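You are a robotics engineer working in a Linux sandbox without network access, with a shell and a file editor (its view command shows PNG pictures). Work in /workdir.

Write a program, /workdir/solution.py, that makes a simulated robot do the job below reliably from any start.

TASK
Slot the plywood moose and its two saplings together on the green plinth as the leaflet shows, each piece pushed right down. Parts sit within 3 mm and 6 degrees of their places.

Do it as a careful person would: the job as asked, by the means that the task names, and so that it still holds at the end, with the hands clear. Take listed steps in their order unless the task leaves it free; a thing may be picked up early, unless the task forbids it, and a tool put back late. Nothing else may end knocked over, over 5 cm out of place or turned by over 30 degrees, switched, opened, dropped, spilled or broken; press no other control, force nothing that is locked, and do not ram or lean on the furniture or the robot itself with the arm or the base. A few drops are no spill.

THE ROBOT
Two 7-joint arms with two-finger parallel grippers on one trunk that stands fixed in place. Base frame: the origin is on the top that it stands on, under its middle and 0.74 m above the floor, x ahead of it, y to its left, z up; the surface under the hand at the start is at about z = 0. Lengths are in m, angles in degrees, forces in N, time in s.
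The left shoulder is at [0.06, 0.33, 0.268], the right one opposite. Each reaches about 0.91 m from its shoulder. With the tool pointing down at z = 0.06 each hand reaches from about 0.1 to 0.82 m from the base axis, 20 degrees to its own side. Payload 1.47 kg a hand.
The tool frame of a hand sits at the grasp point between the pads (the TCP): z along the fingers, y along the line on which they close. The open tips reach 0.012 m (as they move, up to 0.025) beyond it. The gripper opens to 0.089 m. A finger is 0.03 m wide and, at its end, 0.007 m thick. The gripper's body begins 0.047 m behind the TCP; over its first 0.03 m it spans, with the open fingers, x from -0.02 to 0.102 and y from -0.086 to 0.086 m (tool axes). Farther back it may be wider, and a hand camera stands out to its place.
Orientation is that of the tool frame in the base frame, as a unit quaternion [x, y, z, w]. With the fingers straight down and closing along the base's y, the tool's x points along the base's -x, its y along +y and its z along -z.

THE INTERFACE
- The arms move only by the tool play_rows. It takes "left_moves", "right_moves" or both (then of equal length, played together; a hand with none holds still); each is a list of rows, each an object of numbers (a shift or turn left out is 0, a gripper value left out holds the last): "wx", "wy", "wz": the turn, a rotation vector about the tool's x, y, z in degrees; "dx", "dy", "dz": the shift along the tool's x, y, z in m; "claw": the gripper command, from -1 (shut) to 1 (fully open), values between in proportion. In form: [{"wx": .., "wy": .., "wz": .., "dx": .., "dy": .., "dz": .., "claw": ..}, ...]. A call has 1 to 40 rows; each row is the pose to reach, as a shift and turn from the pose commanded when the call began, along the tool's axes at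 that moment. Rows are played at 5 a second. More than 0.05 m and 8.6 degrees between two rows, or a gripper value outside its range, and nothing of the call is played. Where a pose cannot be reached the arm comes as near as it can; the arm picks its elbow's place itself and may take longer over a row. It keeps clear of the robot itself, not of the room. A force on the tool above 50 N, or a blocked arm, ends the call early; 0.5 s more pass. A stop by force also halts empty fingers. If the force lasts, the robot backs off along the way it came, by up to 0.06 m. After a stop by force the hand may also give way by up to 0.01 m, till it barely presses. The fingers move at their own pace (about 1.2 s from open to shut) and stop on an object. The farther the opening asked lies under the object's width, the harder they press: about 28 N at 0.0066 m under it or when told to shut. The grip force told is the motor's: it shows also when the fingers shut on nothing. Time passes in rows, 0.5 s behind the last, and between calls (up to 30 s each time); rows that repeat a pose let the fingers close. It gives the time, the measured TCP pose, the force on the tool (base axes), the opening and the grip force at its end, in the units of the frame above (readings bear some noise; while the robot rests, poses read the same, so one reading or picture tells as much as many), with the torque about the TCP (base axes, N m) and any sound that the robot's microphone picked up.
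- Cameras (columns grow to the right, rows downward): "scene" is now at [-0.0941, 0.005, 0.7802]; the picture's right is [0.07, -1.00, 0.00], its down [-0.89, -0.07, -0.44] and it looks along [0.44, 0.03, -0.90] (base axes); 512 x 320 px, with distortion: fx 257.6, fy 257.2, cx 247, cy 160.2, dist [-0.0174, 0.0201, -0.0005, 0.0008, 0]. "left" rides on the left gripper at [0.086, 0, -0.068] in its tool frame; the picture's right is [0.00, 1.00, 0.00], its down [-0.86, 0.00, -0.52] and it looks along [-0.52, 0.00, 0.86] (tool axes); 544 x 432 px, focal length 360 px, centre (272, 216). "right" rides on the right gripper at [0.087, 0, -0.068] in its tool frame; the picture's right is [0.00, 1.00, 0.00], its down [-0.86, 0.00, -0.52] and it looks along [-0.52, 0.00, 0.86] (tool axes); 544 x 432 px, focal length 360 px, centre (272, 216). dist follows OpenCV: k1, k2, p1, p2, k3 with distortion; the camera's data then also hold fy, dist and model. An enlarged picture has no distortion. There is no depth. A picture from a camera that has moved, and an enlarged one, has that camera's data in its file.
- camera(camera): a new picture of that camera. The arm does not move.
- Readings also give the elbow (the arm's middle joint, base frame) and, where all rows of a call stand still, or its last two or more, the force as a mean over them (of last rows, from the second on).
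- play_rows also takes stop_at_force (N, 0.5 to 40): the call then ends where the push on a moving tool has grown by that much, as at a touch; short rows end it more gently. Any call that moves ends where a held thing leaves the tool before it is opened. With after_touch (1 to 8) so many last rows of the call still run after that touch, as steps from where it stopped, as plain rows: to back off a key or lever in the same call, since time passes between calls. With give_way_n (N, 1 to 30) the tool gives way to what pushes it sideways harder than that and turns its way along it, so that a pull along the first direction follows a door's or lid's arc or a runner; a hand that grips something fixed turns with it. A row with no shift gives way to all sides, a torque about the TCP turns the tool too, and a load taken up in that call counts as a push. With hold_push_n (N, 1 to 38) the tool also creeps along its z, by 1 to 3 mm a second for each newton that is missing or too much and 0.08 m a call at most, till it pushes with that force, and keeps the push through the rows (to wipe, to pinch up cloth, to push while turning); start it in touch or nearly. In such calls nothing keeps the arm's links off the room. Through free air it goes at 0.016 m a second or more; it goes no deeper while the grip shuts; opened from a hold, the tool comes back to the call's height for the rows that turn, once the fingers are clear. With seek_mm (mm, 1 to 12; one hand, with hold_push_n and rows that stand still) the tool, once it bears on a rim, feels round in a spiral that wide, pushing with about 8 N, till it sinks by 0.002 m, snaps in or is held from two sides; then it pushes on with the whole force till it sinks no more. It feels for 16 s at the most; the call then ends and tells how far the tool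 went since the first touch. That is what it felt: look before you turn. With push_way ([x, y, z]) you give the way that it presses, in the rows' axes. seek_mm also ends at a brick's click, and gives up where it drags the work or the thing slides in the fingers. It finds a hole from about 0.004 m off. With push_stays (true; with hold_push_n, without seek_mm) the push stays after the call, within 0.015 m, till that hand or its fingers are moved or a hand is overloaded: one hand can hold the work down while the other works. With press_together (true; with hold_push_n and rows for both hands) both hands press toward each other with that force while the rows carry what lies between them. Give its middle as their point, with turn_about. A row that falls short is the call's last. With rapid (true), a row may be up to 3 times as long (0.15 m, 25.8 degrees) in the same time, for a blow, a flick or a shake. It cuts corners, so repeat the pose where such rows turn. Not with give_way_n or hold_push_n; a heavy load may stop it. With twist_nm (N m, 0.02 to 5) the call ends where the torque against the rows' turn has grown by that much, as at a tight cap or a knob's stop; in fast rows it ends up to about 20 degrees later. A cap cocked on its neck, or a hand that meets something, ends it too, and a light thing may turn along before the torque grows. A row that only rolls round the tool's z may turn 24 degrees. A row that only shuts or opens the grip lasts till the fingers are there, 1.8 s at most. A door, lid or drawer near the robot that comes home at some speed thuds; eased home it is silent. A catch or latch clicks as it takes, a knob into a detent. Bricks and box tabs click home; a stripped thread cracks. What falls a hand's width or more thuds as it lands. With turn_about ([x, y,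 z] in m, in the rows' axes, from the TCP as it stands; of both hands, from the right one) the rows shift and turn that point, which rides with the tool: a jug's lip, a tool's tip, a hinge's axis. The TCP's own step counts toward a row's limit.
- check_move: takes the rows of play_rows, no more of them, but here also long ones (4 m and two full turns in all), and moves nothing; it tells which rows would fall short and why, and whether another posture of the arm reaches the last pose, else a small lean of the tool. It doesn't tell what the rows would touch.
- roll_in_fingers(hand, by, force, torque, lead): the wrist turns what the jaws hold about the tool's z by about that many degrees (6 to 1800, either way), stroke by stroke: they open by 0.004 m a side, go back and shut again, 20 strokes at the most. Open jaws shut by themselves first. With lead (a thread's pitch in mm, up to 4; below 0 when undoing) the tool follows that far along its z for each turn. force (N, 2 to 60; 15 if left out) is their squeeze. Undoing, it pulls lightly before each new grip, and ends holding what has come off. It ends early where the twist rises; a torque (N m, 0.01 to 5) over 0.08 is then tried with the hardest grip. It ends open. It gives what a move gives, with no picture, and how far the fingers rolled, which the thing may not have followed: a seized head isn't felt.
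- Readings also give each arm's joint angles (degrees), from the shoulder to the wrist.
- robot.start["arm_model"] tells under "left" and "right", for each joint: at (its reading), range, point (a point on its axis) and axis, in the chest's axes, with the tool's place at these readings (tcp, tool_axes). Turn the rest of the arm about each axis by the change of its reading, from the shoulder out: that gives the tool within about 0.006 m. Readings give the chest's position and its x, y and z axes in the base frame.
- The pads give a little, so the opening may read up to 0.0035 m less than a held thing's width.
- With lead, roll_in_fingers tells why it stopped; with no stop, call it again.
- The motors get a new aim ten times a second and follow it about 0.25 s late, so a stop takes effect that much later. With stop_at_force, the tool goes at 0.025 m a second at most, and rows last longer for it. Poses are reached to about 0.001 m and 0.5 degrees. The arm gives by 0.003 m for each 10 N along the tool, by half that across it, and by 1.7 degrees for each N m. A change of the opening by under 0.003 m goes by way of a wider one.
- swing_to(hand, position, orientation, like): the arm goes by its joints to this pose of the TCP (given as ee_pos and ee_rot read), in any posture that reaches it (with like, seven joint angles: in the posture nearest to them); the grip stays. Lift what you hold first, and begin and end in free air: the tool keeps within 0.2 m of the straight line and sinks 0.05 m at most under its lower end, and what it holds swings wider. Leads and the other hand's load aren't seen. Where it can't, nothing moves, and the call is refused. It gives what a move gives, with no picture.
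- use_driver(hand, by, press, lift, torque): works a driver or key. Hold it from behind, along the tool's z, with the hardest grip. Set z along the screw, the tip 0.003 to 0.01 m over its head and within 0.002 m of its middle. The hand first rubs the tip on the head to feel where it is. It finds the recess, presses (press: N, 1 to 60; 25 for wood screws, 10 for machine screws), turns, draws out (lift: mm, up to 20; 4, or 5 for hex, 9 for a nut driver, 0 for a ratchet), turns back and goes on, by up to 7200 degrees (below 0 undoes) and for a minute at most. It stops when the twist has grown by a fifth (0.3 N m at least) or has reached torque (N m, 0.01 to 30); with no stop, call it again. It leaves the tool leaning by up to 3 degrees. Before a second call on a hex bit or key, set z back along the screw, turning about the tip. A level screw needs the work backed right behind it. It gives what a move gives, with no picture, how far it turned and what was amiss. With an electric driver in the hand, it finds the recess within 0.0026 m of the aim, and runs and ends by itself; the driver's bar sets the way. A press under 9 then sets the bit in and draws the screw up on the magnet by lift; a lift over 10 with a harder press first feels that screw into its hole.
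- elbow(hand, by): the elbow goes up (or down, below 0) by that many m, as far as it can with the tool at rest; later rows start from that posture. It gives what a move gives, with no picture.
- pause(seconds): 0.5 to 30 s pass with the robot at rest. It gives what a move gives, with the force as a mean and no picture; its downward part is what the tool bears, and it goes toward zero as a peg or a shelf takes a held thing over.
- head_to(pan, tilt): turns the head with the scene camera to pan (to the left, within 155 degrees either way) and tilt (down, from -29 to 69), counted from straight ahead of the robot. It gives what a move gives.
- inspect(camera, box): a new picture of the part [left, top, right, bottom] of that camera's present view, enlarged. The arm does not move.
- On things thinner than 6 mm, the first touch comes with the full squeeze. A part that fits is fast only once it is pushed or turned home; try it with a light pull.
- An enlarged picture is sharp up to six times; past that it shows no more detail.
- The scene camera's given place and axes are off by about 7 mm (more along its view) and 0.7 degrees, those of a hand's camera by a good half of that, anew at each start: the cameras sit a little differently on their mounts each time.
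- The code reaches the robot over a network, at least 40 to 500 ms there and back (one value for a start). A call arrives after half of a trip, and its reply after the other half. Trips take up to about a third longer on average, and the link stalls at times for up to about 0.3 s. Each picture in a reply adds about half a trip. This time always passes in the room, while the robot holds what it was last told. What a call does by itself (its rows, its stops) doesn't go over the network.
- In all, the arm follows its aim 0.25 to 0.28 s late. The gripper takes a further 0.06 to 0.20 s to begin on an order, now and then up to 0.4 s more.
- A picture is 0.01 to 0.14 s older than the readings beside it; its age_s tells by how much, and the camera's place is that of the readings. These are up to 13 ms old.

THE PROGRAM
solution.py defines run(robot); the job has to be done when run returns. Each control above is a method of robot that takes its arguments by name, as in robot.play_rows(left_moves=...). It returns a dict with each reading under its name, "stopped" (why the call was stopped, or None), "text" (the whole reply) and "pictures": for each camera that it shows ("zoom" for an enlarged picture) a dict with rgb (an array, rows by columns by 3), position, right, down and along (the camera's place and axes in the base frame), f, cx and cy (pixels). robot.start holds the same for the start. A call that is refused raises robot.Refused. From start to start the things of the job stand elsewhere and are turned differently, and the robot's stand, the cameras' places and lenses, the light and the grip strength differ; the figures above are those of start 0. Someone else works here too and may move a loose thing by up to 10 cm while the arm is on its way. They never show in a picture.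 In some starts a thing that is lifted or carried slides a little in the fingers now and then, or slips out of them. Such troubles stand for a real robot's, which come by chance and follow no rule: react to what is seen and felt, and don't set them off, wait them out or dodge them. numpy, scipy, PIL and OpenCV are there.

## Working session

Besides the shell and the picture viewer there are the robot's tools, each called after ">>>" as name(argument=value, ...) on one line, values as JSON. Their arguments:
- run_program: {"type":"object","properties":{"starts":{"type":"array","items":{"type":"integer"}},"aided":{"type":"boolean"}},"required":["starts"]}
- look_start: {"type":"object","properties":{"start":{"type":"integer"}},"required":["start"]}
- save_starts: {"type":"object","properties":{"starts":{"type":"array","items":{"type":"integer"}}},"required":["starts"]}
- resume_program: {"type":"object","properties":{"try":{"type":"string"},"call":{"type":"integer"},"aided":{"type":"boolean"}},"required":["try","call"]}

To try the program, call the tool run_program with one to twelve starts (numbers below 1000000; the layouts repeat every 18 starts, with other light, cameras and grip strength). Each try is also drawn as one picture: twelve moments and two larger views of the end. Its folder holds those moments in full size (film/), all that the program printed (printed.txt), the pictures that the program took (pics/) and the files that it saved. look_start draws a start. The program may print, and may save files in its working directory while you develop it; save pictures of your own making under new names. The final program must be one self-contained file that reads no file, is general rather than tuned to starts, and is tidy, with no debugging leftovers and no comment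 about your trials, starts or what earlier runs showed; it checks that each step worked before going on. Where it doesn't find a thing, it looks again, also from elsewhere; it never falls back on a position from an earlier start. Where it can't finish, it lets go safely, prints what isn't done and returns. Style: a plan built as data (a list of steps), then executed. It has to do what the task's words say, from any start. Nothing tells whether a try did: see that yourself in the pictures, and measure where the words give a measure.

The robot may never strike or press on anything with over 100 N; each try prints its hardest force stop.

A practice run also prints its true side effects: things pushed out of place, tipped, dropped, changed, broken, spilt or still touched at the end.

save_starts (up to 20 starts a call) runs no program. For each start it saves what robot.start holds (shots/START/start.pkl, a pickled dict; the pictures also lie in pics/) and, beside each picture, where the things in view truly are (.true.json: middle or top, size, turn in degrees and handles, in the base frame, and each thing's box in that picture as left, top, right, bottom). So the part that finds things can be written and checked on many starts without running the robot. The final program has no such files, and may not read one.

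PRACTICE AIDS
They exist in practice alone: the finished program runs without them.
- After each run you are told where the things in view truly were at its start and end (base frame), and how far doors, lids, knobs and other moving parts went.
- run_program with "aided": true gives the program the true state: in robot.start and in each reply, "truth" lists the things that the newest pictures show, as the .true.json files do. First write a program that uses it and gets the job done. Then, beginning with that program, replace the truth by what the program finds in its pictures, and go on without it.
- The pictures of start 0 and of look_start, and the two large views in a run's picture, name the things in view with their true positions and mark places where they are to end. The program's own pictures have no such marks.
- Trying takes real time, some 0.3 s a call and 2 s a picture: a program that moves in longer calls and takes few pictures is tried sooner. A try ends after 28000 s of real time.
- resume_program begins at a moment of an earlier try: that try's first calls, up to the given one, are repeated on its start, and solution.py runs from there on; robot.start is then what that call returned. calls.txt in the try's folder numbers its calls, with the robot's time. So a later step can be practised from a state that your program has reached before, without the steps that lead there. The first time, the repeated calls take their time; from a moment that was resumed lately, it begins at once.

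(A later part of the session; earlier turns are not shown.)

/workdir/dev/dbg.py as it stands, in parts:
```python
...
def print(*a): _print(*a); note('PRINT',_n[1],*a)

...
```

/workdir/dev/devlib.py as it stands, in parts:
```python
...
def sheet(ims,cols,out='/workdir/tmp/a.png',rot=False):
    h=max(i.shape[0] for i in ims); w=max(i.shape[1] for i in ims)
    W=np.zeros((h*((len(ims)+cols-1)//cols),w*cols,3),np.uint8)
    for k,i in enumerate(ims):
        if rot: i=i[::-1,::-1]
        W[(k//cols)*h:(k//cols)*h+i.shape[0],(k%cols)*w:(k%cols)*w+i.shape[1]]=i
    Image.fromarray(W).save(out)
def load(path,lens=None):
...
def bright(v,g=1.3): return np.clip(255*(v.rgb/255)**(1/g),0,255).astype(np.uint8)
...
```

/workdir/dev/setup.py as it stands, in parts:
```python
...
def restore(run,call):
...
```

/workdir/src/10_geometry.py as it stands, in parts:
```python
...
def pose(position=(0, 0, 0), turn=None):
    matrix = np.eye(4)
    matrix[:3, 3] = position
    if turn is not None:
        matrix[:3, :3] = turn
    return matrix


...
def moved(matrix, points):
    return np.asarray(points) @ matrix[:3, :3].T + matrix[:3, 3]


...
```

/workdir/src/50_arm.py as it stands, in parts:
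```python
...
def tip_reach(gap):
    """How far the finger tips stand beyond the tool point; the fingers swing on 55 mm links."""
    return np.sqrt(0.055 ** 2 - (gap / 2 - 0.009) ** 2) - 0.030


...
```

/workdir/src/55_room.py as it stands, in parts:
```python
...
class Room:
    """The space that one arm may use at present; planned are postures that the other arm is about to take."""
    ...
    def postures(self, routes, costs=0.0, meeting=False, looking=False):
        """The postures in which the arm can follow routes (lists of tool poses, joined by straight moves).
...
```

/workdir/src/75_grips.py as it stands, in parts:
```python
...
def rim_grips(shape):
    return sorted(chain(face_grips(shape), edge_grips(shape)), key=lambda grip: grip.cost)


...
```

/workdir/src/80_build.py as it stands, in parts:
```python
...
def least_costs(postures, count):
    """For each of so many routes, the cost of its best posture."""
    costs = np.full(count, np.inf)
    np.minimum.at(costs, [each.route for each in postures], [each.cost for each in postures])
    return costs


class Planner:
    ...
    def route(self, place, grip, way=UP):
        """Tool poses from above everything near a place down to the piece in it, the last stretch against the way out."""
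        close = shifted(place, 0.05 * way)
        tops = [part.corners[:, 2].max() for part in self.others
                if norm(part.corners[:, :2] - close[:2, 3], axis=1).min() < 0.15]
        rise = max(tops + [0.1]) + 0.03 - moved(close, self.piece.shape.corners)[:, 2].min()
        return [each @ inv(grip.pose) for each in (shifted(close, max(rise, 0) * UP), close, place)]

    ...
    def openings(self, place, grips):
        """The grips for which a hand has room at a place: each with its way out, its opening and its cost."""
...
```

View /workdir/tmp/a.png

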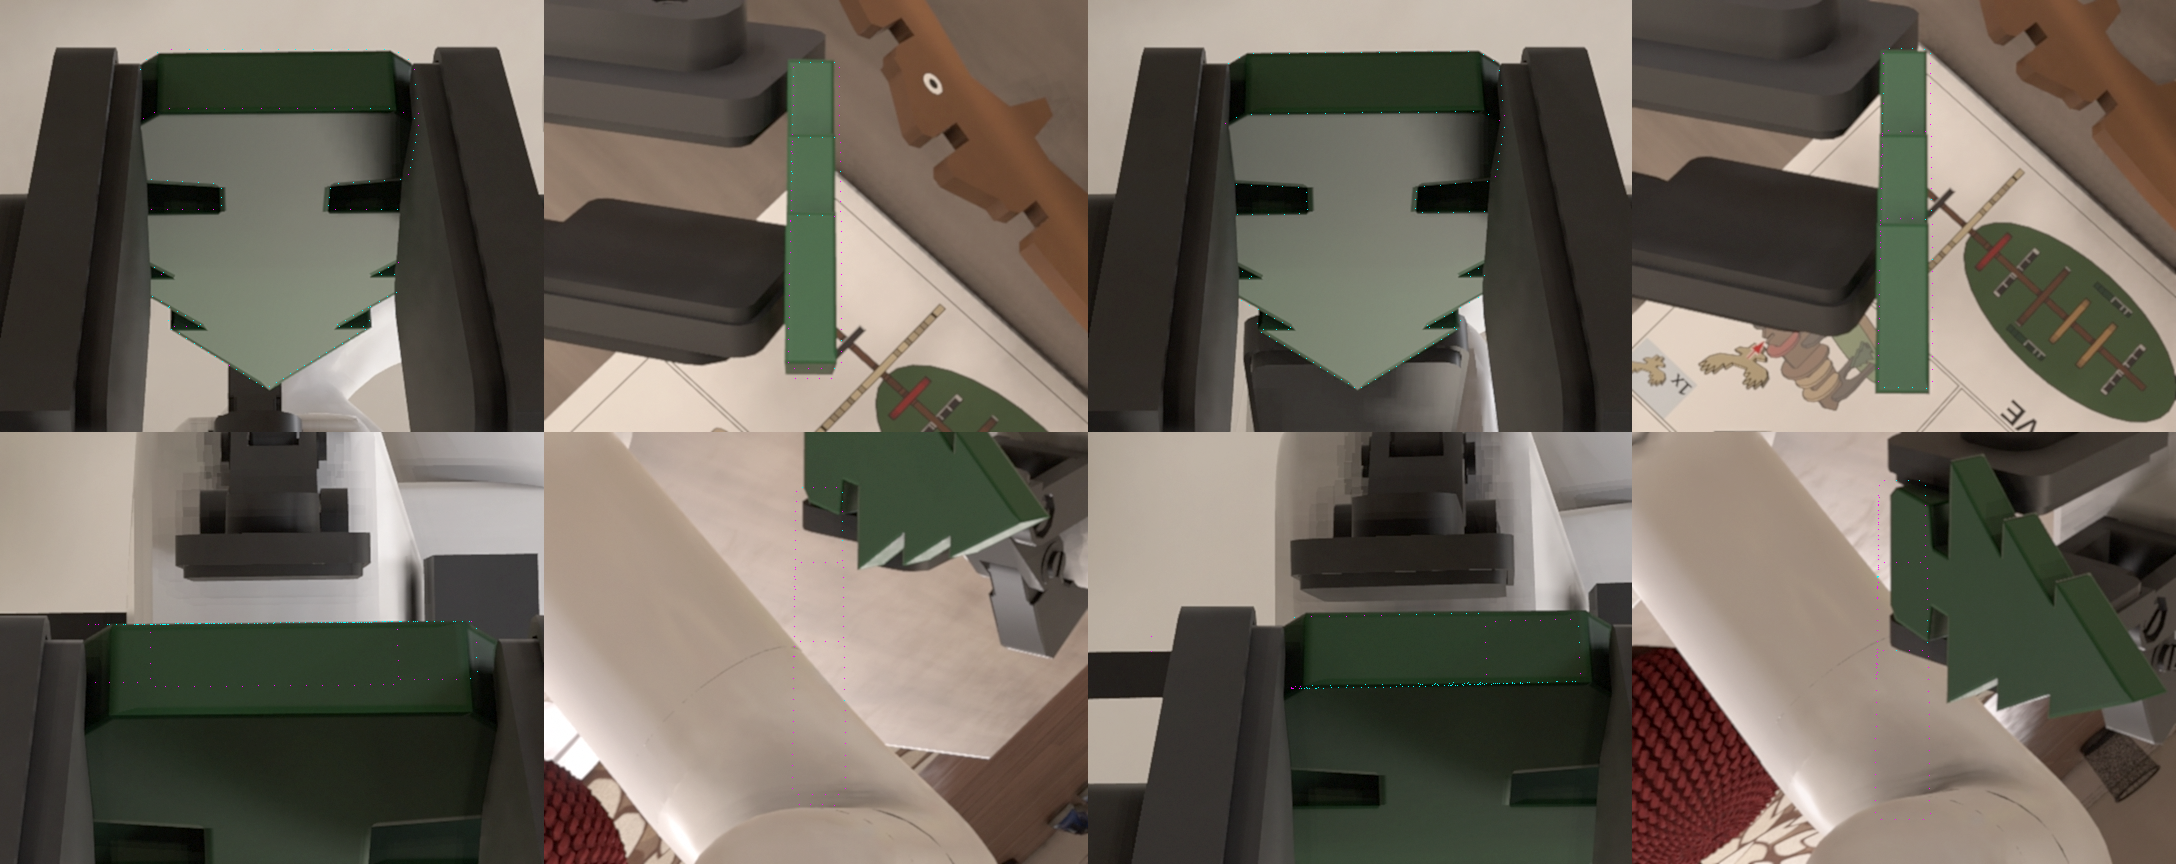

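```bash
cd /workdir; for r in runs/017_start* runs/018_start*; do echo == $r; grep -v ' swing ' $r/log.txt | grep -v ELBOW | awk '/^FIND/{f=1} f{print} /found|PRINT/{f=0}' | cut -c1-150 | head -60; done
```

```text
== runs/017_start1
FIND sapling 59
PRINT 60 sapling: the left arm was stopped on its way: stopped (right hand): the held thing left the tool; the commanded pose is now the measured one
FIND sapling 60
  [73] fit sapling 1 v [19, 20, 21, 22] 0.30 [ -8.4 240.4  30.9 -98.   79.9  57.5]
  [85] fit sapling 1 v [23, 24, 25, 26] 0.79 [ 5.1 -0.3  1.2  0.1 -6.2  2.5]
  found [0.296 0.317 0.015] normal [-0.988 -0.153 -0.006] []
FIND belly rib 282
  [294] fit belly rib 1 v [93, 94, 95, 96] 0.43 [ 0.3  4.4 14.   1.9  6.6 21.5]
  [306] fit belly rib 1 v [97, 98, 99, 100] 0.62 [ 4.8 -3.9 -1.2 -3.  -8.2 -2. ]
  found [0.213 0.385 0.046] normal [-0.332  0.943 -0.   ] []
== runs/017_start2
FIND sapling 117
  [124] RAISED swing_to swing_to was refused: it found no way there; nothing moved
== runs/017_start4
FIND muzzle 331
  [343] fit muzzle 1 v [111, 112, 113, 114] 0.00 (0.02)
  [355] fit muzzle 1 v [115, 116, 117, 118] 0.39 [ -21.  -199.9   30.2   90.8   -8.7   -4.3]
  [367] fit muzzle 1 v [119, 120, 121, 122] 0.65 [-3.5 -1.6  0.  -1.6 -1.6 -2.5]
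  found [ 0.331 -0.425  0.029] normal [-0.002  0.007  1.   ] []
== runs/017_start5
== runs/018_start6
FIND sapling 60
  [72] fit sapling 1 v [19, 20, 21, 22] 0.35 [ -66.8   75.5    3.6  -29.5 -114.5  115.2]
  [84] fit sapling 1 v [23, 24, 25, 26] 0.61 [ 0.3  0.9 -1.2  0.5 -0.3 -3.4]
  found [ 0.167 -0.125  0.003] normal [ 0.007 -0.003 -1.   ] [('fir sapling', None), ('fir sapling', None)]
FIND sapling 124
  [133] fit sapling 1 v [37, 38, 39] 0.00 (0.04)
  [145] fit sapling 1 v [40, 41, 42, 43] 0.41 [   0.9 -137.2    3.3   -2.1  105.8 -138.9]
  [154] fit sapling 1 v [44, 45, 46] 0.88 [ 0.7  0.6 -0.7  0.9 -0.4 -1.6]
  found [ 0.363 -0.367  0.011] normal [ 0.035 -0.28  -0.959] [('fir sapling', None), ('fir sapling', None)]
FIND leg 237
  [250] fit leg 1 v [73, 74, 75, 76] 0.54 [ -1.6  -0.    0.1  -0.   -0.  -36. ]
  [264] fit leg 1 v [77, 78, 79, 80] 0.80 [  0.3   0.6  -0.   -0.1  -0.2 179.5]
  found [0.232 0.212 0.052] normal [-0.594 -0.804 -0.002] [('leg piece', None), ('leg piece', None)]
FIND leg 305
  [317] fit leg 1 v [93, 94, 95, 96] 0.31 [ 6.8  1.  26.2 61.3 80.3 77.9]
  [329] fit leg 1 v [97, 98, 99, 100] 0.56 [ 0.3 -0.8  0.4 -0.5 -0.1  1.2]
  found [0.179 0.095 0.025] normal [-0.001  0.006  1.   ] [('leg piece', None), ('leg piece', None)]
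FIND belly rib 442
  [454] fit belly rib 1 v [137, 138, 139, 140] 0.61 [-103.9 -133.5    2.4  -88.6   20.3  -20.2]
  [468] fit belly rib 1 v [141, 142, 143, 144] 0.82 [  -0.1   -0.4    0.5    0.7   -0.  -179.9]
  found [ 0.12  -0.021  0.003] normal [0.004 0.004 1.   ] [('belly rib', None), ('belly rib', None)]
FIND belly rib 482
  [495] fit belly rib 1 v [148, 149, 150, 151] 0.70 [-18.4  -9.3   3.5   7.5 124.2 123.1]
  [519] fit belly rib 1 v [152, 153, 154] 0.74 [-0.5 -0.7  0.6 -0.5  0.2  0.3]
  found [0.107 0.005 0.003] normal [ 0.004 -0.     1.   ] [('belly rib', None), ('belly rib', None)]
== runs/018_start7
FIND sapling 94
  [106] fit sapling 1 v [30, 31, 32, 33] 0.24 [ 151.5  126.1   64.3 -129.7  -66.8  -24.2]
  [115] fit sapling 1 v [34, 35, 36] 0.32 [ -4.2   4.6  -1.2 -16.3   0.8 -46.5]
  found [0.516 0.218 0.037] normal [ 0.937 -0.001  0.349] [('fir sapling', None), ('fir sapling', None)]
== runs/018_start8
FIND sapling 60
  [72] fit sapling 1 v [19, 20, 21, 22] 0.37 [-15.8  23.   28.4  91.2  19.5  30.6]
  [84] fit sapling 1 v [23, 24, 25, 26] 0.71 [  0.9   0.9  -0.4  -0.1   2.6 172.6]
  found [ 0.274 -0.291  0.029] normal [ 0.004  0.003 -1.   ] [('fir sapling', None), ('fir sapling', None)]
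FIND sapling 136
  [148] fit sapling 1 v [43, 44, 45, 46] 0.32 [-39.2  39.6   1.8 -75.9  58.9 -64.6]
  [160] fit sapling 1 v [47, 48, 49, 50] 0.74 [ 0.4 -1.2  0.5 -0.3  0.4  3.5]
  found [ 0.272 -0.167  0.003] normal [ 0.009 -0.005 -1.   ] [('fir sapling', None), ('fir sapling', None)]
FIND leg 271
  [283] fit leg 1 v [85, 86, 87, 88] 0.53 [ -1.6   0.4  21.5   0.1  -0.2 176.5]
  [295] fit leg 1 v [89, 90, 91, 92] 0.72 [-0.2  0.1  0.2  0.   0.   0.7]
  found [0.291 0.081 0.074] normal [-0.049 -0.999 -0.001] [('leg piece', None), ('leg piece', None)]
FIND belly rib 365
  [378] fit belly rib 1 v [115, 116, 117, 118] 0.59 [ 158.1  -37.6   56.2 -166.4    5.4   64. ]
  [391] fit belly rib 1 v [119, 120, 121, 122] 0.87 [-0.4  0.4 -0.7 -0.3 -0.1 -0. ]
  found [0.475 0.149 0.032] normal [-0.063 -0.998 -0.002] [('belly rib', None), ('belly rib', None)]
FIND belly rib 454
  [466] fit belly rib 1 v [143, 144, 145, 146] 0.77 [-113.1   65.5    3.1  -32.3 -108.8  108.8]
  [478] fit belly rib 1 v [147, 148, 149, 150] 0.85 [ -0.5  -0.   -0.4   0.2  -0.  179.5]
  found [0.154 0.041 0.003] normal [ 0.002 -0.003  1.   ] [('belly rib', None), ('belly rib', None)]
FIND scarf 560
  [573] fit scarf 1 v [177, 178, 179, 180] 0.00 (0.00)
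  [585] fit scarf 1 v [181, 182, 183, 184] 0.19 [ 255.6  211.9   48.3   42.8   20.  -139.1]
  [588] fit scarf 1 v [185] 0.00 (0.05)
  [600] fit scarf 1 v [186, 187, 188, 189] 0.00 (0.01)
  [613] fit scarf 1 v [190, 191, 192, 193] 0.18 [245.5  -3.1 124.5 110.   19.9 117.7]
  [624] fit scarf 1 v [194, 195, 196] 0.00 (0.02)
  [631] fit scarf 1 v [197, 198] 0.00 (0.00)
  [640] fit scarf 1 v [199, 200, 201] 0.00 (0.00)
  [654] fit scarf 1 v [202, 203, 204, 205] 0.00 (0.00)
  [666] fit scarf 1 v [206, 207, 208, 209] 0.00 (0.00)
PRINT 666 scarf: the scarf was not found
FIND scarf 666
  [678] fit scarf 1 v [210, 211, 212, 213] 0.00 (0.00)
  [690] fit scarf 1 v [214, 215, 216, 217] 0.19 [216.2 197.6  81.3 122.4  32.5  92.9]
  [693] fit scarf 1 v [218] 0.00 (0.04)
  [705] fit scarf 1 v [219, 220, 221, 222] 0.18 [ 218.5 -244.8  147.   -89.9 -136.8  -28.1]
  [716] fit scarf 1 v [223, 224, 225] 0.00 (0.01)
  [728] fit scarf 1 v [226, 227, 228, 229] 0.25 [249.7  -4.8 114.7   1.4  46.1   0.1]
  [739] fit scarf 1 v [230, 231, 232] 0.00 (0.02)
  [746] fit scarf 1 v [233, 234] 0.00 (0.00)
  [755] fit scarf 1 v [235, 236, 237] 0.00 (0.00)
  [769] fit scarf 1 v [238, 239, 240, 241] 0.00 (0.00)
  [781] fit scarf 1 v [242, 243, 244, 245] 0.00 (0.00)
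PRINT 781 scarf: the scarf was not found
FIND scarf 781
  [793] fit scarf 1 v [246, 247, 248, 249] 0.00 (0.00)
  [805] fit scarf 1 v [250, 251, 252, 253] 0.17 [283.1 206.1  62.4 104.3 -28.1 -90.6]
  [808] fit scarf 1 v [254] 0.00 (0.02)
  [821] fit scarf 1 v [255, 256, 257, 258] 0.00 (0.01)
  [834] fit scarf 1 v [259, 260, 261, 262] 0.20 [251.3  -5.1 112.3  -1.2  36.9   1.8]
  [845] fit scarf 1 v [263, 264, 265] 0.00 (0.03)
  [852] fit scarf 1 v [266, 267] 0.00 (0.00)
  [861] fit scarf 1 v [268, 269, 270] 0.00 (0.00)
  [875] fit scarf 1 v [271, 272, 273, 274] 0.00 (0.00)
  [887] fit scarf 1 v [275, 276, 277, 278] 0.00 (0.00)
PRINT 887 scarf: the scarf was not found
FIND scarf 887
  [899] fit scarf 1 v [279, 280, 281, 282] 0.00 (0.00)
  [911] fit scarf 1 v [283, 284, 285, 286] 0.00 (0.00)
== runs/018_start9
FIND sapling 98
  [110] fit sapling 1 v [31, 32, 33, 34] 0.43 [104.5 -36.4   3.5 -60.1  83.  -81.5]
  [123] fit sapling 1 v [35, 36, 37, 38] 0.75 [-1.   1.1  0.2  0.7  0.6 -0.6]
  found [ 0.451 -0.267  0.002] normal [-0.002 -0.004 -1.   ] [('fir sapling', None), ('fir sapling', None)]
```

```bash
cd /workdir; grep -h -A1 '  grasp ' runs/01[78]_start*/log.txt | grep -A1 'top=False' | cut -c1-170
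```

```text
  grasp left w6 c1.4 top=False tips=[-0.395  0.     8.766] z=[0.64 0.   0.77] toolz [-0.08  0.48 -0.87] open 13
  gap 6.1000000000000005 [-0.1  0.   0.1 -0.2 -0.1 -0.2] [-0.2 -0.1  0. ]
--
  grasp right w36 c2.2 top=False tips=[ 0.    -1.8   20.622] z=[-0. -1.  0.] toolz [ 0.    0.01 -1.  ] open 50
  gap 35.7 [ 0.1 -0.2 -0.5 -0.1 -0.3 -0. ] [ 0.5  0.  -0.5]
--
  grasp left w52 c1.4 top=False tips=[ 0.054 12.    26.   ] z=[0. 1. 0.] toolz [-0.23 -0.91  0.34] open 65
  gap 51.9 [ 0.5  0.2 -1.  -0.1  0.   0.1] [-0.9  0.5  1. ]
--
  grasp right w36 c2.2 top=False tips=[ 0.    -1.8   20.622] z=[-0. -1.  0.] toolz [0.01 0.9  0.44] open 50
  gap 36.2 [-0.2  0.1 -0.3 -0.1  0.1  0. ] [ 0.  -1.3  1.8]
--
  grasp right w24 c4.2 top=False tips=[-0.    -3.33  11.937] z=[-0.    0.94  0.34] toolz [-0.14 -0.31 -0.94] open 38
  gap 23.8 [ 0.4 -0.6 -0.  -0.   0.  -0.1] [ 0.1 -1.   0.8]
--
  grasp right w42 c2.4 top=False tips=[-0.     1.8   15.842] z=[0. 1. 0.] toolz [ 0.02 -0.28 -0.96] open 56
  gap 42.3 [ 0.3 -0.3 -0.3  0.1  0.   0.1] [-0.3  0.1  0. ]
--
  grasp right w58 c3.1 top=False tips=[ 0.    -1.8   23.453] z=[-0. -1.  0.] toolz [-0.03 -0.01 -1.  ] open 72
  gap 58.2 [ 0.3 -0.5 -0.9 -0.1  0.   0.2] [-0.5 -0.9  2.1]
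--
  grasp left w59 c2.7 top=False tips=[-12.31   -1.8    13.127] z=[ 0. -1.  0.] toolz [ 0.  0. -1.] open 73
PRINT 477 belly rib: the fingers missed the belly rib
--
  grasp right w40 c2.4 top=False tips=[-0.989  1.8   15.413] z=[0. 1. 0.] toolz [ 0.  0. -1.] open 54
  [90] ELBOW right [ -18.  -56.   41.  174.   39.   60. -116.] [  -5.  -35.   30.  179.   29.   36. -106.]
--
  grasp right w63 c2.1 top=False tips=[-0.053  1.8   31.5  ] z=[0. 1. 0.] toolz [-0.01  0.01 -1.  ] open 77
  gap 62.9 [ 0.5  0.6 -0.2 -0.  -0.2 -0.2] [ 0.1 -0.1  0.1]
--
  grasp left w42 c1.4 top=False tips=[  0.    -12.     27.842] z=[-0. -1.  0.] toolz [-0.21 -0.9   0.38] open 56
  gap 41.6 [ 0.6 -0.3  0.  -0.1 -0.2 -0.2] [ 0.6  0.1 -1. ]
--
  grasp right w24 c2.1 top=False tips=[ 0.    12.    -8.158] z=[0. 1. 0.] toolz [ 0.26  0.9  -0.35] open 38
  [191] ELBOW right [-36. -79.  30. 162. 100. 102. -57.] [-34. -80.  42. 161. 111.  96. -56.]
--
  grasp right w6 c1.4 top=False tips=[-19.727   0.     37.007] z=[0.87 0.   0.5 ] toolz [ 0.3  -0.02 -0.95] open 20
  gap 5.8 [-0.3 -0.  -0.5 -0.   0.1 -0. ] [-0.3 -0.4  1. ]
--
  grasp left w55 c2.1 top=False tips=[ 0.352 -1.8   34.259] z=[ 0. -1.  0.] toolz [-0. -0. -1.] open 69
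  [484] ELBOW left [ 19. -24.  58. 160.  35.  39. 113.] [  4.  -9.  74. 162.  22.  22. 123.]
--
  grasp right w51 c4.4 top=False tips=[ 8.445  1.8   18.56 ] z=[ 0.  1. -0.] toolz [-0.    0.02 -1.  ] open 65
PRINT 132 sapling: the fingers missed the sapling
```

```bash
cd /workdir; grep -n -B3 -A8 'TESTDROP scarf' runs/018_start8/log.txt | cut -c1-170; ls runs/018_start8/pics | head -3;  ls runs/018_start8/film; cat > tmp/t1.py <<'E'
import sys; sys.path.insert(0,'/workdir/dev')
from devlib import *
vs=[load(f'runs/018_start8/v{n:03d}.pkl') for n in (177,178,179,180,199,200,201,206,207)]
sheet([bright(v) for v in vs],3)
E
python3 tmp/t1.py
```

```text
437-  grasp right w6 c0.0 top=True tips=[ 0.  0. 51.] z=[-0. -0. -1.] toolz [ 0.  0. -1.] open 20
438-  gap 6.2 [-0.6  0.5 -1.3  0.   0.1  0.1] [-0.1  0.4 -0.9]
439-  [557] ELBOW right [ -5. -50.  28. 168.  24.  60.   4.] [ -8. -55.  19. 149.  16.  85.   5.]
440:TESTDROP scarf mid [ 0.276 -0.251  0.198]
441-  [558] ELBOW right [ -8. -55.  19. 149.  16.  85.   5.] [ -8. -48.  29. 134.  21.  90.  16.]
442-  [559] SOUND heard: thud
443-  [560] RAISED play_rows the scarf slipped out of the fingers
444-PRINT 560 scarf: the scarf slipped out of the fingers
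445-FIND scarf 560
446-  [561] t=1144/1326 swing right [ 0.241 -0.18   0.357] [-35. -53.  40. 121.  24. 116. 152.] off 0.0 
447-  [564] t=1150/1330 swing right [ 0.281 -0.276  0.339] [-18. -54.  20. 137.  13.  94.  85.] off 0.0 
448-  [567] t=1153/1333 swing right [ 0.396 -0.161  0.339] [  3. -24.  20. 121.   7.  79.  20.] off 0.0 
000_left.json
000_left.png
000_right.json
00_0s.png
01_53s.png
02_176s.png
03_296s.png
04_461s.png
05_705s.png
06_1079s.png
07_1331s.png
08_1655s.png
09_2040s.png
10_2781s.png
11_3098s.png
```

View /workdir/tmp/a.png

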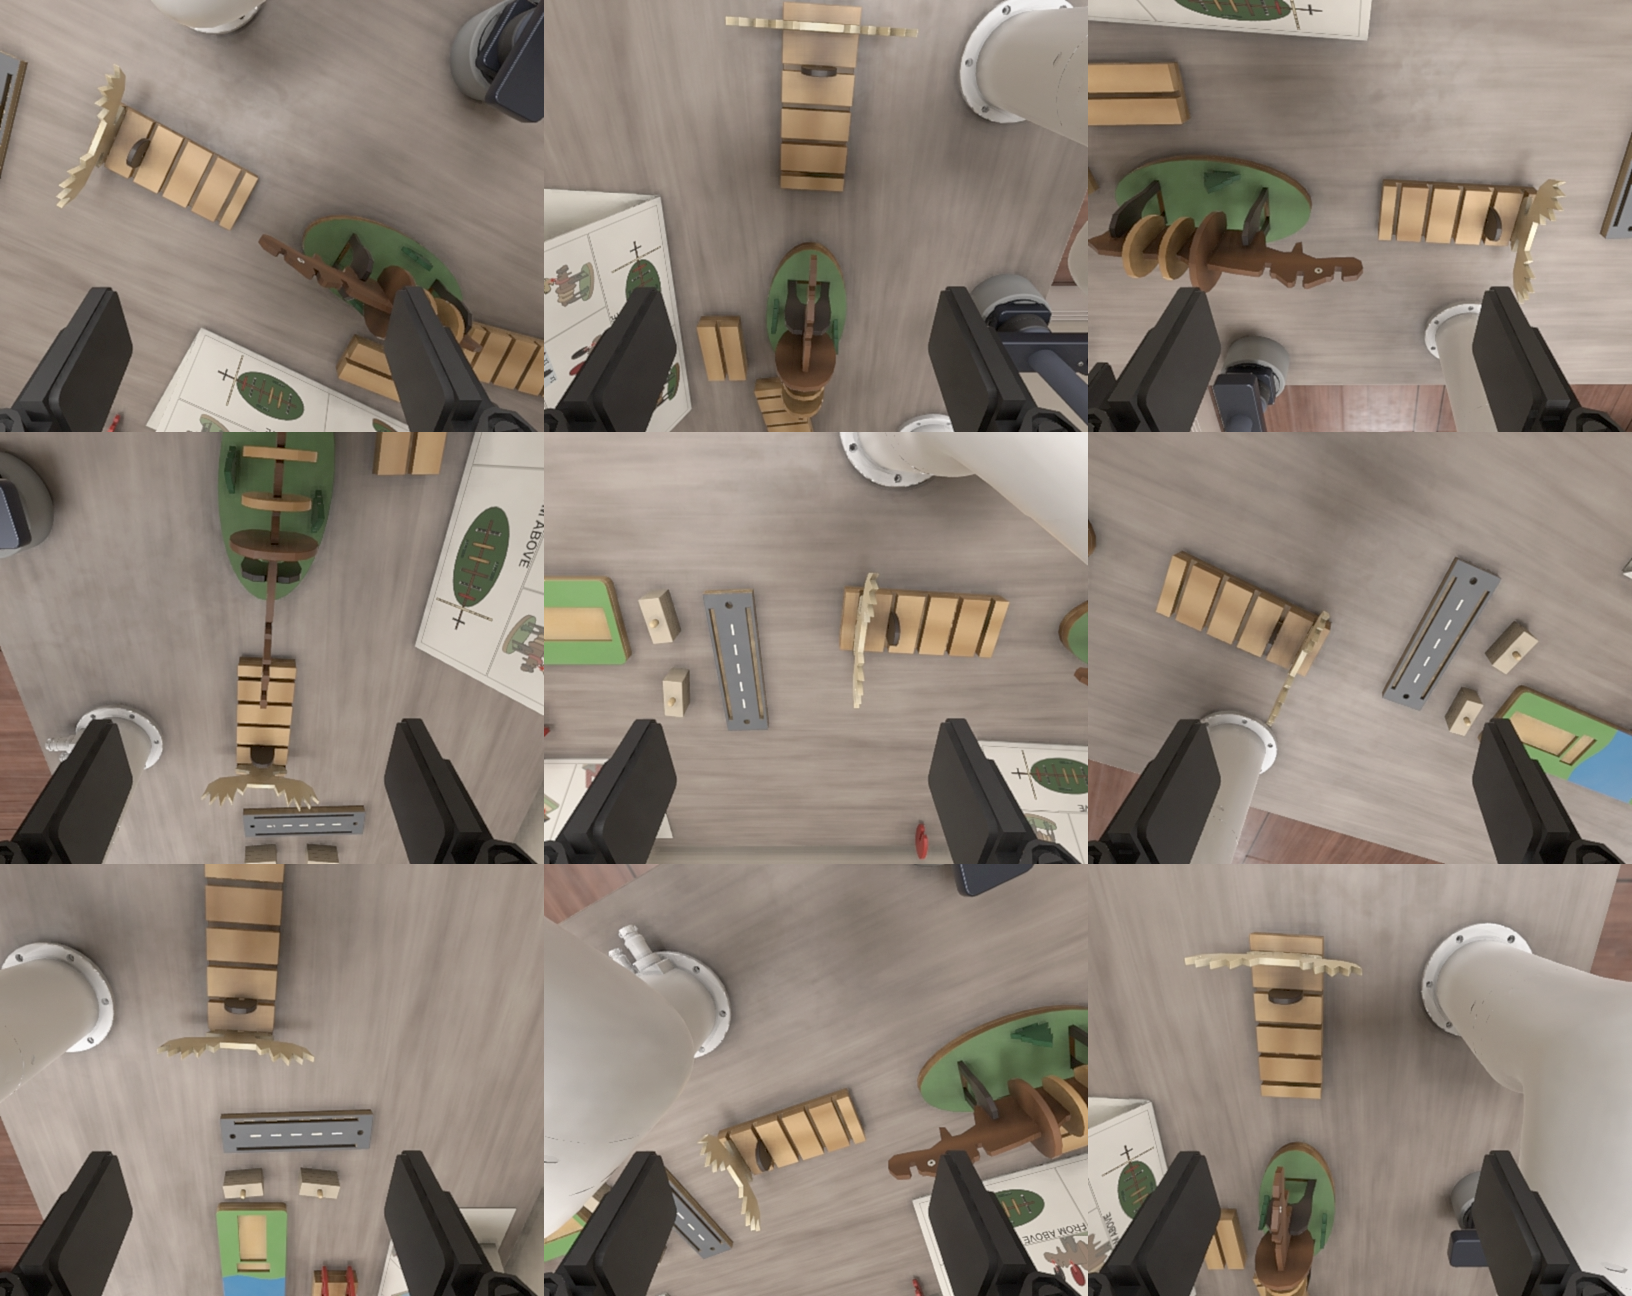

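View /workdir/runs/018_start8/film.png

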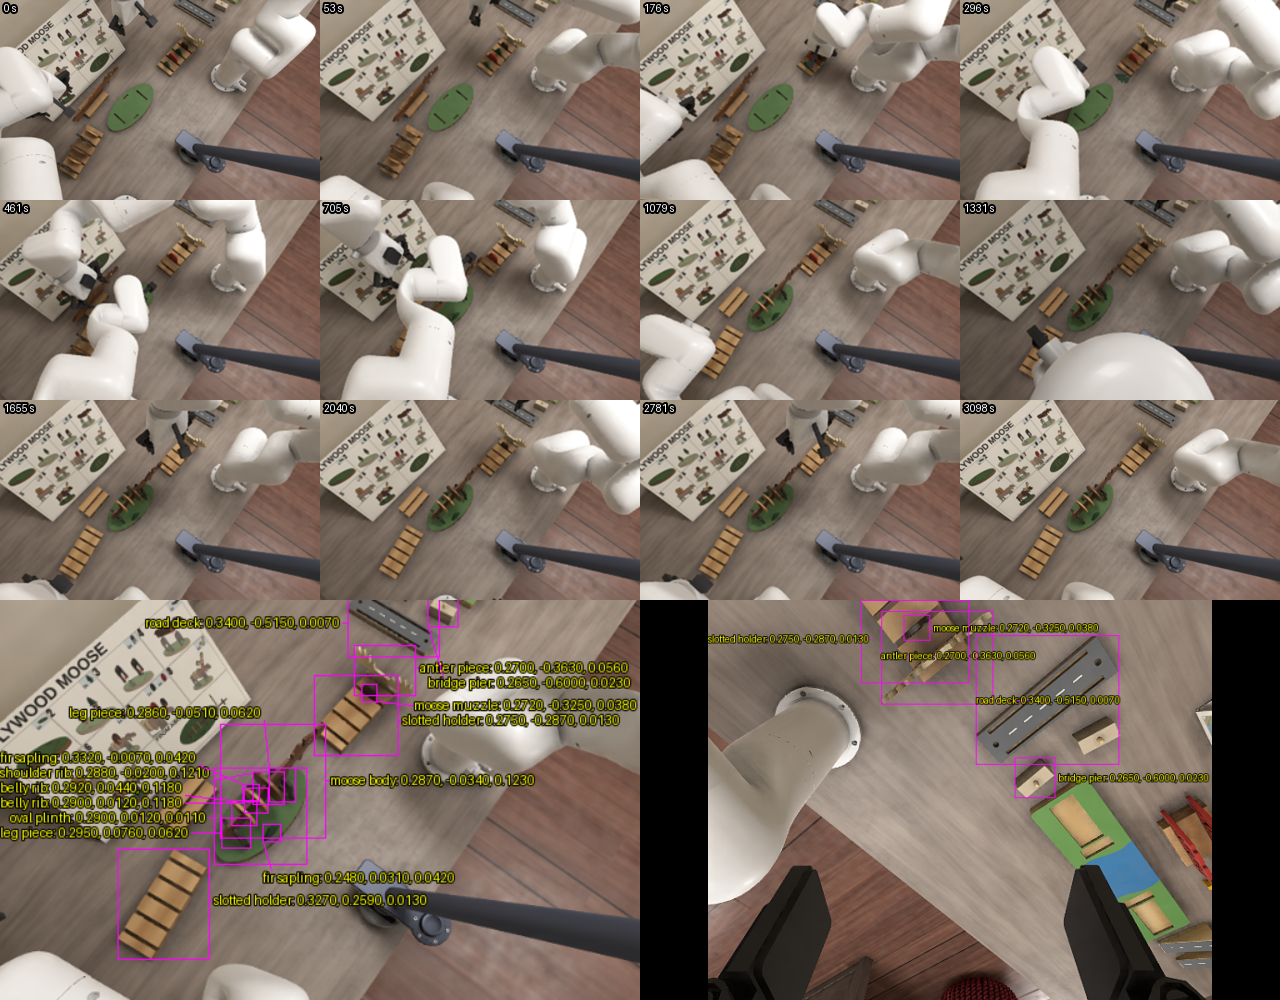

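```bash
cd /workdir; ls runs/018_start9/state* runs/018_start7/state*; cat > tmp/t2.py <<'E'
import sys; sys.path.insert(0,'/workdir/dev')
from setup import *
def gd(g): return f'w{g.width*1000:.0f} c{g.cost:.1f} top={g.on_top} tips={(inv(g.pose)@pose((0,0,tip_reach(g.width))))[:3,3]*1000} z={g.pose[2,:3].round(2)} y={g.pose[1,:3].round(2)}'
for run,call,name in (('018_start6',468,'belly rib'),('018_start6',519,'belly rib'),('018_start9',123,'sapling'),('018_start9',134,'sapling')):
    b=restore(run,call)
    job=next(j for j in b.jobs if j.piece.support is None and j.piece in b.scene)
    print(run,call,job.step.piece,moved(job.piece.pose,job.piece.shape.middle),b.rig.front,b.rig.width,b.plinth.pose[:3,3])
    place=job.piece.pose
    ops=list(job.openings(place,job.tops+rim_grips(job.piece.shape)))
    print(len(rim_grips(job.piece.shape)),len(ops))
    routes=[job.route(place,o.grip,o.way) for o in ops]
    cs={n:least_costs(Room(b.rig,a).postures(routes),len(routes)) for n,a in b.rig.arms.items()} if routes else {}
    for k,o in enumerate(ops[:40]): print('  ',gd(o.grip),round(o.cost,1),cs['left'][k].round(1),cs['right'][k].round(1))
E
python3 tmp/t2.py
```

```text
runs/018_start7/state053.pkl
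runs/018_start7/state062.pkl
runs/018_start7/state082.pkl
runs/018_start7/state094.pkl
runs/018_start7/state115.pkl
runs/018_start9/state057.pkl
runs/018_start9/state066.pkl
runs/018_start9/state086.pkl
runs/018_start9/state098.pkl
runs/018_start9/state123.pkl
runs/018_start9/state134.pkl
018_start6 468 belly rib [ 0.121 -0.021  0.003] 0.47335119635155687 {'left': np.float64(0.5690529620426532), 'right': np.float64(0.4701)} [0.204 0.09  0.   ]
4196 264
   w55 c2.1 top=False tips=[-0.37  -1.8   34.358] z=[ 0. -1. -0.] y=[0.98 0.   0.17] 2.1 inf inf
   w54 c2.1 top=False tips=[ 0.    -1.8   34.372] z=[-0. -1.  0.] y=[ 1. -0. -0.] 2.1 inf inf
   w55 c2.1 top=False tips=[ 0.352 -1.8   34.259] z=[ 0. -1.  0.] y=[ 0.98 -0.   -0.17] 2.1 inf inf
   w55 c2.2 top=False tips=[-1.375 -1.8   40.273] z=[ 0. -1. -0.] y=[0.98 0.   0.17] 2.2 inf inf
   w55 c2.2 top=False tips=[ 0.672 -1.8   28.449] z=[ 0. -1. -0.] y=[0.98 0.   0.17] 2.2 inf inf
   w54 c2.2 top=False tips=[-0.    -1.8   28.372] z=[-0. -1.  0.] y=[ 1. -0. -0.] 2.2 inf inf
   w54 c2.2 top=False tips=[ 0.    -1.8   40.372] z=[-0. -1.  0.] y=[ 1. -0. -0.] 2.2 inf inf
   w55 c2.2 top=False tips=[ 1.358 -1.8   40.174] z=[ 0. -1.  0.] y=[ 0.98 -0.   -0.17] 2.2 inf inf
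   w55 c2.2 top=False tips=[-0.69 -1.8  28.35] z=[ 0. -1.  0.] y=[ 0.98 -0.   -0.17] 2.2 inf inf
   w55 c2.4 top=False tips=[-2.363 -1.8   46.192] z=[ 0. -1. -0.] y=[0.98 0.   0.17] 2.4 inf inf
   w55 c2.4 top=False tips=[ 1.714 -1.8   22.541] z=[ 0. -1. -0.] y=[0.98 0.   0.17] 2.4 inf inf
   w54 c2.4 top=False tips=[-0.    -1.8   22.372] z=[-0. -1.  0.] y=[ 1. -0. -0.] 2.4 inf inf
   w53 c2.4 top=False tips=[ 0.    -1.8   46.372] z=[-0. -1.  0.] y=[ 1. -0. -0.] 2.4 inf inf
   w55 c2.4 top=False tips=[ 2.345 -1.8   46.092] z=[ 0. -1.  0.] y=[ 0.98 -0.   -0.17] 2.4 inf inf
   w55 c2.4 top=False tips=[-1.731 -1.8   22.441] z=[ 0. -1.  0.] y=[ 0.98 -0.   -0.17] 2.4 inf inf
   w55 c2.5 top=False tips=[ 5.871 -1.8   51.284] z=[ 0. -1.  0.] y=[ 0.94 -0.   -0.34] 2.5 inf inf
   w53 c2.5 top=False tips=[ 2.961 -1.8   52.076] z=[ 0. -1.  0.] y=[ 0.98 -0.   -0.17] 2.5 inf inf
   w57 c2.5 top=False tips=[ 8.527 -1.8   50.065] z=[ 0. -1.  0.] y=[ 0.87 -0.   -0.5 ] 2.5 inf inf
   w54 c2.5 top=False tips=[-0.    -1.8   16.372] z=[-0. -1.  0.] y=[ 1. -0. -0.] 2.5 inf inf
   w53 c2.5 top=False tips=[ 0.    -1.8   52.372] z=[-0. -1.  0.] y=[ 1. -0. -0.] 2.5 inf inf
   w54 c2.5 top=False tips=[ 2.462 -1.8   16.58 ] z=[ 0. -1. -0.] y=[0.98 0.   0.17] 2.5 inf inf
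   w53 c2.5 top=False tips=[-2.979 -1.8   52.176] z=[ 0. -1. -0.] y=[0.98 0.   0.17] 2.5 inf inf
   w55 c2.5 top=False tips=[-5.939 -1.8   51.471] z=[ 0. -1. -0.] y=[0.94 0.   0.34] 2.5 2.2 inf
   w54 c2.5 top=False tips=[-2.479 -1.8   16.48 ] z=[ 0. -1.  0.] y=[ 0.98 -0.   -0.17] 2.5 inf inf
   w52 c2.7 top=False tips=[-0.    -1.8   10.372] z=[-0. -1.  0.] y=[ 1. -0. -0.] 2.7 inf inf
   w50 c2.7 top=False tips=[ 0.    -1.8   58.372] z=[-0. -1.  0.] y=[ 1. -0. -0.] 2.7 inf inf
   w54 c2.7 top=False tips=[ 5.948 -1.8   11.103] z=[ 0. -1. -0.] y=[0.94 0.   0.34] 2.7 inf inf
   w54 c2.7 top=False tips=[-6.016 -1.8   10.915] z=[ 0. -1.  0.] y=[ 0.94 -0.   -0.34] 2.7 inf inf
   w59 c2.7 top=False tips=[12.069 -1.8   13.414] z=[ 0. -1. -0.] y=[0.77 0.   0.64] 2.7 inf inf
   w59 c2.7 top=False tips=[12.069 -1.8   13.414] z=[ 0. -1. -0.] y=[-0.77 -0.   -0.64] 2.7 inf inf
   w59 c2.7 top=False tips=[-12.31   -1.8    13.127] z=[ 0. -1.  0.] y=[-0.77  0.    0.64] 2.7 inf inf
   w59 c2.7 top=False tips=[-12.31   -1.8    13.127] z=[ 0. -1.  0.] y=[ 0.77 -0.   -0.64] 2.7 2.4 inf
   w53 c2.7 top=False tips=[ 3.062 -1.8   10.593] z=[ 0. -1. -0.] y=[0.98 0.   0.17] 2.7 inf inf
   w53 c2.7 top=False tips=[-3.08  -1.8   10.494] z=[ 0. -1.  0.] y=[ 0.98 -0.   -0.17] 2.7 inf inf
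   w51 c2.8 top=False tips=[ 3.513 -1.8   58.072] z=[ 0. -1.  0.] y=[ 0.98 -0.   -0.17] 2.8 inf inf
   w51 c2.8 top=False tips=[-3.53  -1.8   58.171] z=[ 0. -1. -0.] y=[0.98 0.   0.17] 2.8 2.5 inf
   w71 c2.8 top=False tips=[-10.879  -1.8    28.376] z=[ 0. -1.  0.] y=[-0.34  0.    0.94] 2.8 inf inf
   w71 c2.8 top=False tips=[-10.879  -1.8    28.376] z=[ 0. -1.  0.] y=[ 0.34 -0.   -0.94] 2.8 1.5 2.5
   w60 c2.9 top=False tips=[10.89  -1.8   48.487] z=[ 0. -1.  0.] y=[ 0.77 -0.   -0.64] 2.9 inf inf
   w51 c2.9 top=False tips=[-0.    -1.8    4.372] z=[-0. -1.  0.] y=[ 1. -0. -0.] 2.9 inf inf
018_start6 519 belly rib [0.108 0.005 0.003] 0.47335119635155687 {'left': np.float64(0.5690529620426532), 'right': np.float64(0.4701)} [0.204 0.09  0.   ]
4196 111
   w55 c2.1 top=False tips=[-0.37  -1.8   34.358] z=[ 0. -1. -0.] y=[0.98 0.   0.17] 2.4 inf inf
   w54 c2.1 top=False tips=[ 0.    -1.8   34.372] z=[-0. -1.  0.] y=[ 1. -0. -0.] 2.4 inf inf
   w55 c2.1 top=False tips=[ 0.352 -1.8   34.259] z=[ 0. -1.  0.] y=[ 0.98 -0.   -0.17] 2.4 inf inf
   w55 c2.2 top=False tips=[-1.375 -1.8   40.273] z=[ 0. -1. -0.] y=[0.98 0.   0.17] 2.5 inf inf
   w55 c2.2 top=False tips=[ 0.672 -1.8   28.449] z=[ 0. -1. -0.] y=[0.98 0.   0.17] 2.5 inf inf
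   w54 c2.2 top=False tips=[-0.    -1.8   28.372] z=[-0. -1.  0.] y=[ 1. -0. -0.] 2.5 inf inf
   w54 c2.2 top=False tips=[ 0.    -1.8   40.372] z=[-0. -1.  0.] y=[ 1. -0. -0.] 2.5 inf inf
   w55 c2.2 top=False tips=[-0.69 -1.8  28.35] z=[ 0. -1.  0.] y=[ 0.98 -0.   -0.17] 2.5 inf inf
   w55 c2.4 top=False tips=[-2.363 -1.8   46.192] z=[ 0. -1. -0.] y=[0.98 0.   0.17] 2.7 inf inf
   w55 c2.4 top=False tips=[ 1.714 -1.8   22.541] z=[ 0. -1. -0.] y=[0.98 0.   0.17] 2.7 inf inf
   w54 c2.4 top=False tips=[-0.    -1.8   22.372] z=[-0. -1.  0.] y=[ 1. -0. -0.] 2.7 inf inf
   w55 c2.4 top=False tips=[-1.731 -1.8   22.441] z=[ 0. -1.  0.] y=[ 0.98 -0.   -0.17] 2.7 inf inf
   w54 c2.5 top=False tips=[-0.    -1.8   16.372] z=[-0. -1.  0.] y=[ 1. -0. -0.] 2.9 inf inf
   w54 c2.5 top=False tips=[ 2.462 -1.8   16.58 ] z=[ 0. -1. -0.] y=[0.98 0.   0.17] 2.9 inf inf
   w54 c2.5 top=False tips=[-2.479 -1.8   16.48 ] z=[ 0. -1.  0.] y=[ 0.98 -0.   -0.17] 2.9 inf inf
   w52 c2.7 top=False tips=[-0.    -1.8   10.372] z=[-0. -1.  0.] y=[ 1. -0. -0.] 3.1 inf inf
   w54 c2.7 top=False tips=[ 5.948 -1.8   11.103] z=[ 0. -1. -0.] y=[0.94 0.   0.34] 3.1 inf inf
   w54 c2.7 top=False tips=[-6.016 -1.8   10.915] z=[ 0. -1.  0.] y=[ 0.94 -0.   -0.34] 3.1 inf inf
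   w59 c2.7 top=False tips=[12.069 -1.8   13.414] z=[ 0. -1. -0.] y=[0.77 0.   0.64] 3.1 inf inf
   w53 c2.7 top=False tips=[ 3.062 -1.8   10.593] z=[ 0. -1. -0.] y=[0.98 0.   0.17] 3.1 inf inf
   w53 c2.7 top=False tips=[-3.08  -1.8   10.494] z=[ 0. -1.  0.] y=[ 0.98 -0.   -0.17] 3.1 inf inf
   w51 c2.9 top=False tips=[-0.    -1.8    4.372] z=[-0. -1.  0.] y=[ 1. -0. -0.] 3.3 inf inf
   w50 c2.9 top=False tips=[ 3.413 -1.8    4.562] z=[ 0. -1. -0.] y=[0.98 0.   0.17] 3.3 inf inf
   w50 c2.9 top=False tips=[-3.43  -1.8    4.463] z=[ 0. -1.  0.] y=[ 0.98 -0.   -0.17] 3.3 inf inf
   w51 c2.9 top=False tips=[ 6.931 -1.8    5.075] z=[ 0. -1. -0.] y=[0.94 0.   0.34] 3.3 inf inf
   w51 c2.9 top=False tips=[-6.999 -1.8    4.888] z=[ 0. -1.  0.] y=[ 0.94 -0.   -0.34] 3.3 inf inf
   w57 c3.0 top=False tips=[ 8.88  -1.8   11.954] z=[ 0. -1. -0.] y=[0.87 0.   0.5 ] 3.4 inf inf
   w57 c3.0 top=False tips=[-9.025 -1.8   11.702] z=[ 0. -1.  0.] y=[-0.87  0.    0.5 ] 3.4 inf inf
   w57 c3.0 top=False tips=[-9.025 -1.8   11.702] z=[ 0. -1.  0.] y=[ 0.87 -0.   -0.5 ] 3.4 inf inf
   w57 c3.2 top=False tips=[ 2.987 -1.8   22.795] z=[ 0. -1. -0.] y=[0.94 0.   0.34] 3.5 inf inf
   w57 c3.2 top=False tips=[-3.055 -1.8   22.608] z=[ 0. -1.  0.] y=[ 0.94 -0.   -0.34] 3.5 inf inf
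   w56 c3.2 top=False tips=[-4.306 -1.8   45.681] z=[ 0. -1. -0.] y=[0.94 0.   0.34] 3.5 inf inf
   w56 c3.4 top=False tips=[ 4.847 -1.8   17.087] z=[ 0. -1. -0.] y=[0.94 0.   0.34] 3.7 inf inf
   w56 c3.4 top=False tips=[-4.916 -1.8   16.9  ] z=[ 0. -1.  0.] y=[ 0.94 -0.   -0.34] 3.7 inf inf
   w69 c3.5 top=False tips=[ 8.951 -1.8   26.38 ] z=[ 0. -1. -0.] y=[0.5  0.   0.87] 3.8 inf inf
   w62 c3.6 top=False tips=[ 9.329 -1.8   18.947] z=[ 0. -1. -0.] y=[0.77 0.   0.64] 4.0 inf inf
   w54 c3.8 top=False tips=[-0.881  3.33  36.396] z=[-0.06 -0.94  0.34] y=[0.98 0.   0.17] 4.1 inf inf
   w54 c3.8 top=False tips=[ 0.     3.33  36.467] z=[ 0.   -0.94  0.34] y=[ 1. -0. -0.] 4.1 inf inf
   w65 c3.8 top=False tips=[11.457 -1.8   20.37 ] z=[ 0. -1. -0.] y=[0.64 0.   0.77] 4.1 inf inf
   w54 c3.8 top=False tips=[ 0.863  3.33  36.296] z=[ 0.06 -0.94  0.34] y=[ 0.98 -0.   -0.17] 4.1 inf inf
018_start9 123 sapling [ 0.447 -0.266  0.002] 0.4935538867566017 {'left': np.float64(0.4701), 'right': np.float64(0.607794659994074)} [ 0.265 -0.129  0.   ]
2160 30
   w63 c2.2 top=False tips=[ 5.947  1.8   31.5  ] z=[0. 1. 0.] y=[-0.  0.  1.] 2.2 inf inf
   w63 c2.2 top=False tips=[ 5.947  1.8   31.5  ] z=[0. 1. 0.] y=[ 0. -0. -1.] 2.2 inf inf
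   w64 c2.4 top=False tips=[ 0.424  1.8   30.544] z=[ 0.  1. -0.] y=[0.17 0.   0.98] 2.4 inf inf
   w64 c2.5 top=False tips=[ 6.333  1.8   29.502] z=[ 0.  1. -0.] y=[0.17 0.   0.98] 2.5 inf inf
   w42 c3.9 top=False tips=[-1.248 -3.33  20.343] z=[-0.26  0.94  0.22] y=[ 0.64 -0.    0.77] 3.9 1.0 2.3
   w39 c3.9 top=False tips=[-7.167 -3.33  33.083] z=[-0.17  0.94  0.3 ] y=[0.87 0.   0.5 ] 3.9 0.8 2.6
   w39 c3.9 top=False tips=[-7.167 -3.33  33.083] z=[-0.17  0.94  0.3 ] y=[-0.87  0.   -0.5 ] 3.9 0.9 3.1
   w63 c4.0 top=False tips=[-8.148 -3.33  31.5  ] z=[-0.34  0.94 -0.  ] y=[-0.  0.  1.] 4.0 inf inf
   w63 c4.0 top=False tips=[-8.148 -3.33  31.5  ] z=[-0.34  0.94 -0.  ] y=[ 0.  0. -1.] 4.0 inf inf
   w63 c4.0 top=False tips=[ 8.043 -3.33  31.5  ] z=[0.34 0.94 0.  ] y=[-0.  0.  1.] 4.0 inf inf
   w63 c4.0 top=False tips=[ 8.043 -3.33  31.5  ] z=[0.34 0.94 0.  ] y=[ 0. -0. -1.] 4.0 inf inf
   w40 c4.1 top=False tips=[-3.844 -3.33  28.692] z=[-0.12  0.94  0.32] y=[0.94 0.   0.34] 4.1 0.7 2.6
   w40 c4.1 top=False tips=[-3.844 -3.33  28.692] z=[-0.12  0.94  0.32] y=[-0.94  0.   -0.34] 4.1 0.9 2.4
   w64 c4.1 top=False tips=[ 2.487 -3.33  30.18 ] z=[ 0.34  0.94 -0.06] y=[ 0.17 -0.    0.98] 4.1 inf inf
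   w64 c4.1 top=False tips=[ 2.487 -3.33  30.18 ] z=[ 0.34  0.94 -0.06] y=[-0.17 -0.   -0.98] 4.1 inf inf
   w51 c4.4 top=False tips=[ 8.445  1.8   18.56 ] z=[ 0.  1. -0.] y=[0.5  0.   0.87] 4.4 1.5 1.2
   w64 c4.4 top=False tips=[-13.458  -3.33   32.991] z=[-0.34  0.94  0.06] y=[0.17 0.   0.98] 4.4 inf inf
   w20 c4.8 top=False tips=[ 0.356 -3.33  44.619] z=[-0.12  0.94 -0.32] y=[-0.94 -0.    0.34] 4.8 inf inf
   w20 c4.8 top=False tips=[ 0.356 -3.33  44.619] z=[-0.12  0.94 -0.32] y=[ 0.94  0.   -0.34] 4.8 inf inf
   w44 c4.8 top=False tips=[-10.134  -3.33   37.757] z=[-0.26  0.94  0.22] y=[ 0.64 -0.    0.77] 4.8 2.2 3.0
   w51 c5.6 top=False tips=[10.26  -3.33  17.513] z=[ 0.3   0.94 -0.17] y=[0.5  0.   0.87] 5.6 inf inf
   w51 c5.6 top=False tips=[10.26  -3.33  17.513] z=[ 0.3   0.94 -0.17] y=[-0.5  -0.   -0.87] 5.6 1.2 2.1
   w51 c5.7 top=False tips=[-3.762 -3.33  25.608] z=[-0.3   0.94  0.17] y=[0.5  0.   0.87] 5.7 inf 2.3
   w19 c5.8 top=False tips=[-1.087 -7.842 42.884] z=[-0.32  0.77 -0.56] y=[-0.87  0.    0.5 ] 5.8 inf inf
   w64 c5.9 top=False tips=[-16.801  -7.842  33.581] z=[-0.63  0.77  0.11] y=[0.17 0.   0.98] 5.9 inf inf
   w43 c5.9 top=False tips=[ 9.351 -7.842 11.838] z=[ 0.49  0.77 -0.41] y=[-0.64 -0.   -0.77] 5.9 inf inf
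   w49 c5.9 top=False tips=[-14.587  -3.33   42.859] z=[-0.3   0.94  0.17] y=[0.5  0.   0.87] 5.9 inf inf
   w44 c6.5 top=False tips=[-12.735  -7.842  39.939] z=[-0.49  0.77  0.41] y=[ 0.64 -0.    0.77] 6.5 inf 3.2
   w40 c7.3 top=False tips=[ 7.708 -7.842 11.522] z=[ 0.41  0.77 -0.49] y=[-0.77 -0.   -0.64] 7.3 inf inf
   w49 c7.5 top=False tips=[-19.281  -7.842  43.696] z=[-0.6   0.77  0.22] y=[0.34 0.   0.94] 7.5 inf inf
018_start9 134 sapling [ 0.447 -0.267  0.002] 0.4935538867566017 {'left': np.float64(0.4701), 'right': np.float64(0.607794659994074)} [ 0.265 -0.129  0.   ]
2160 0
```

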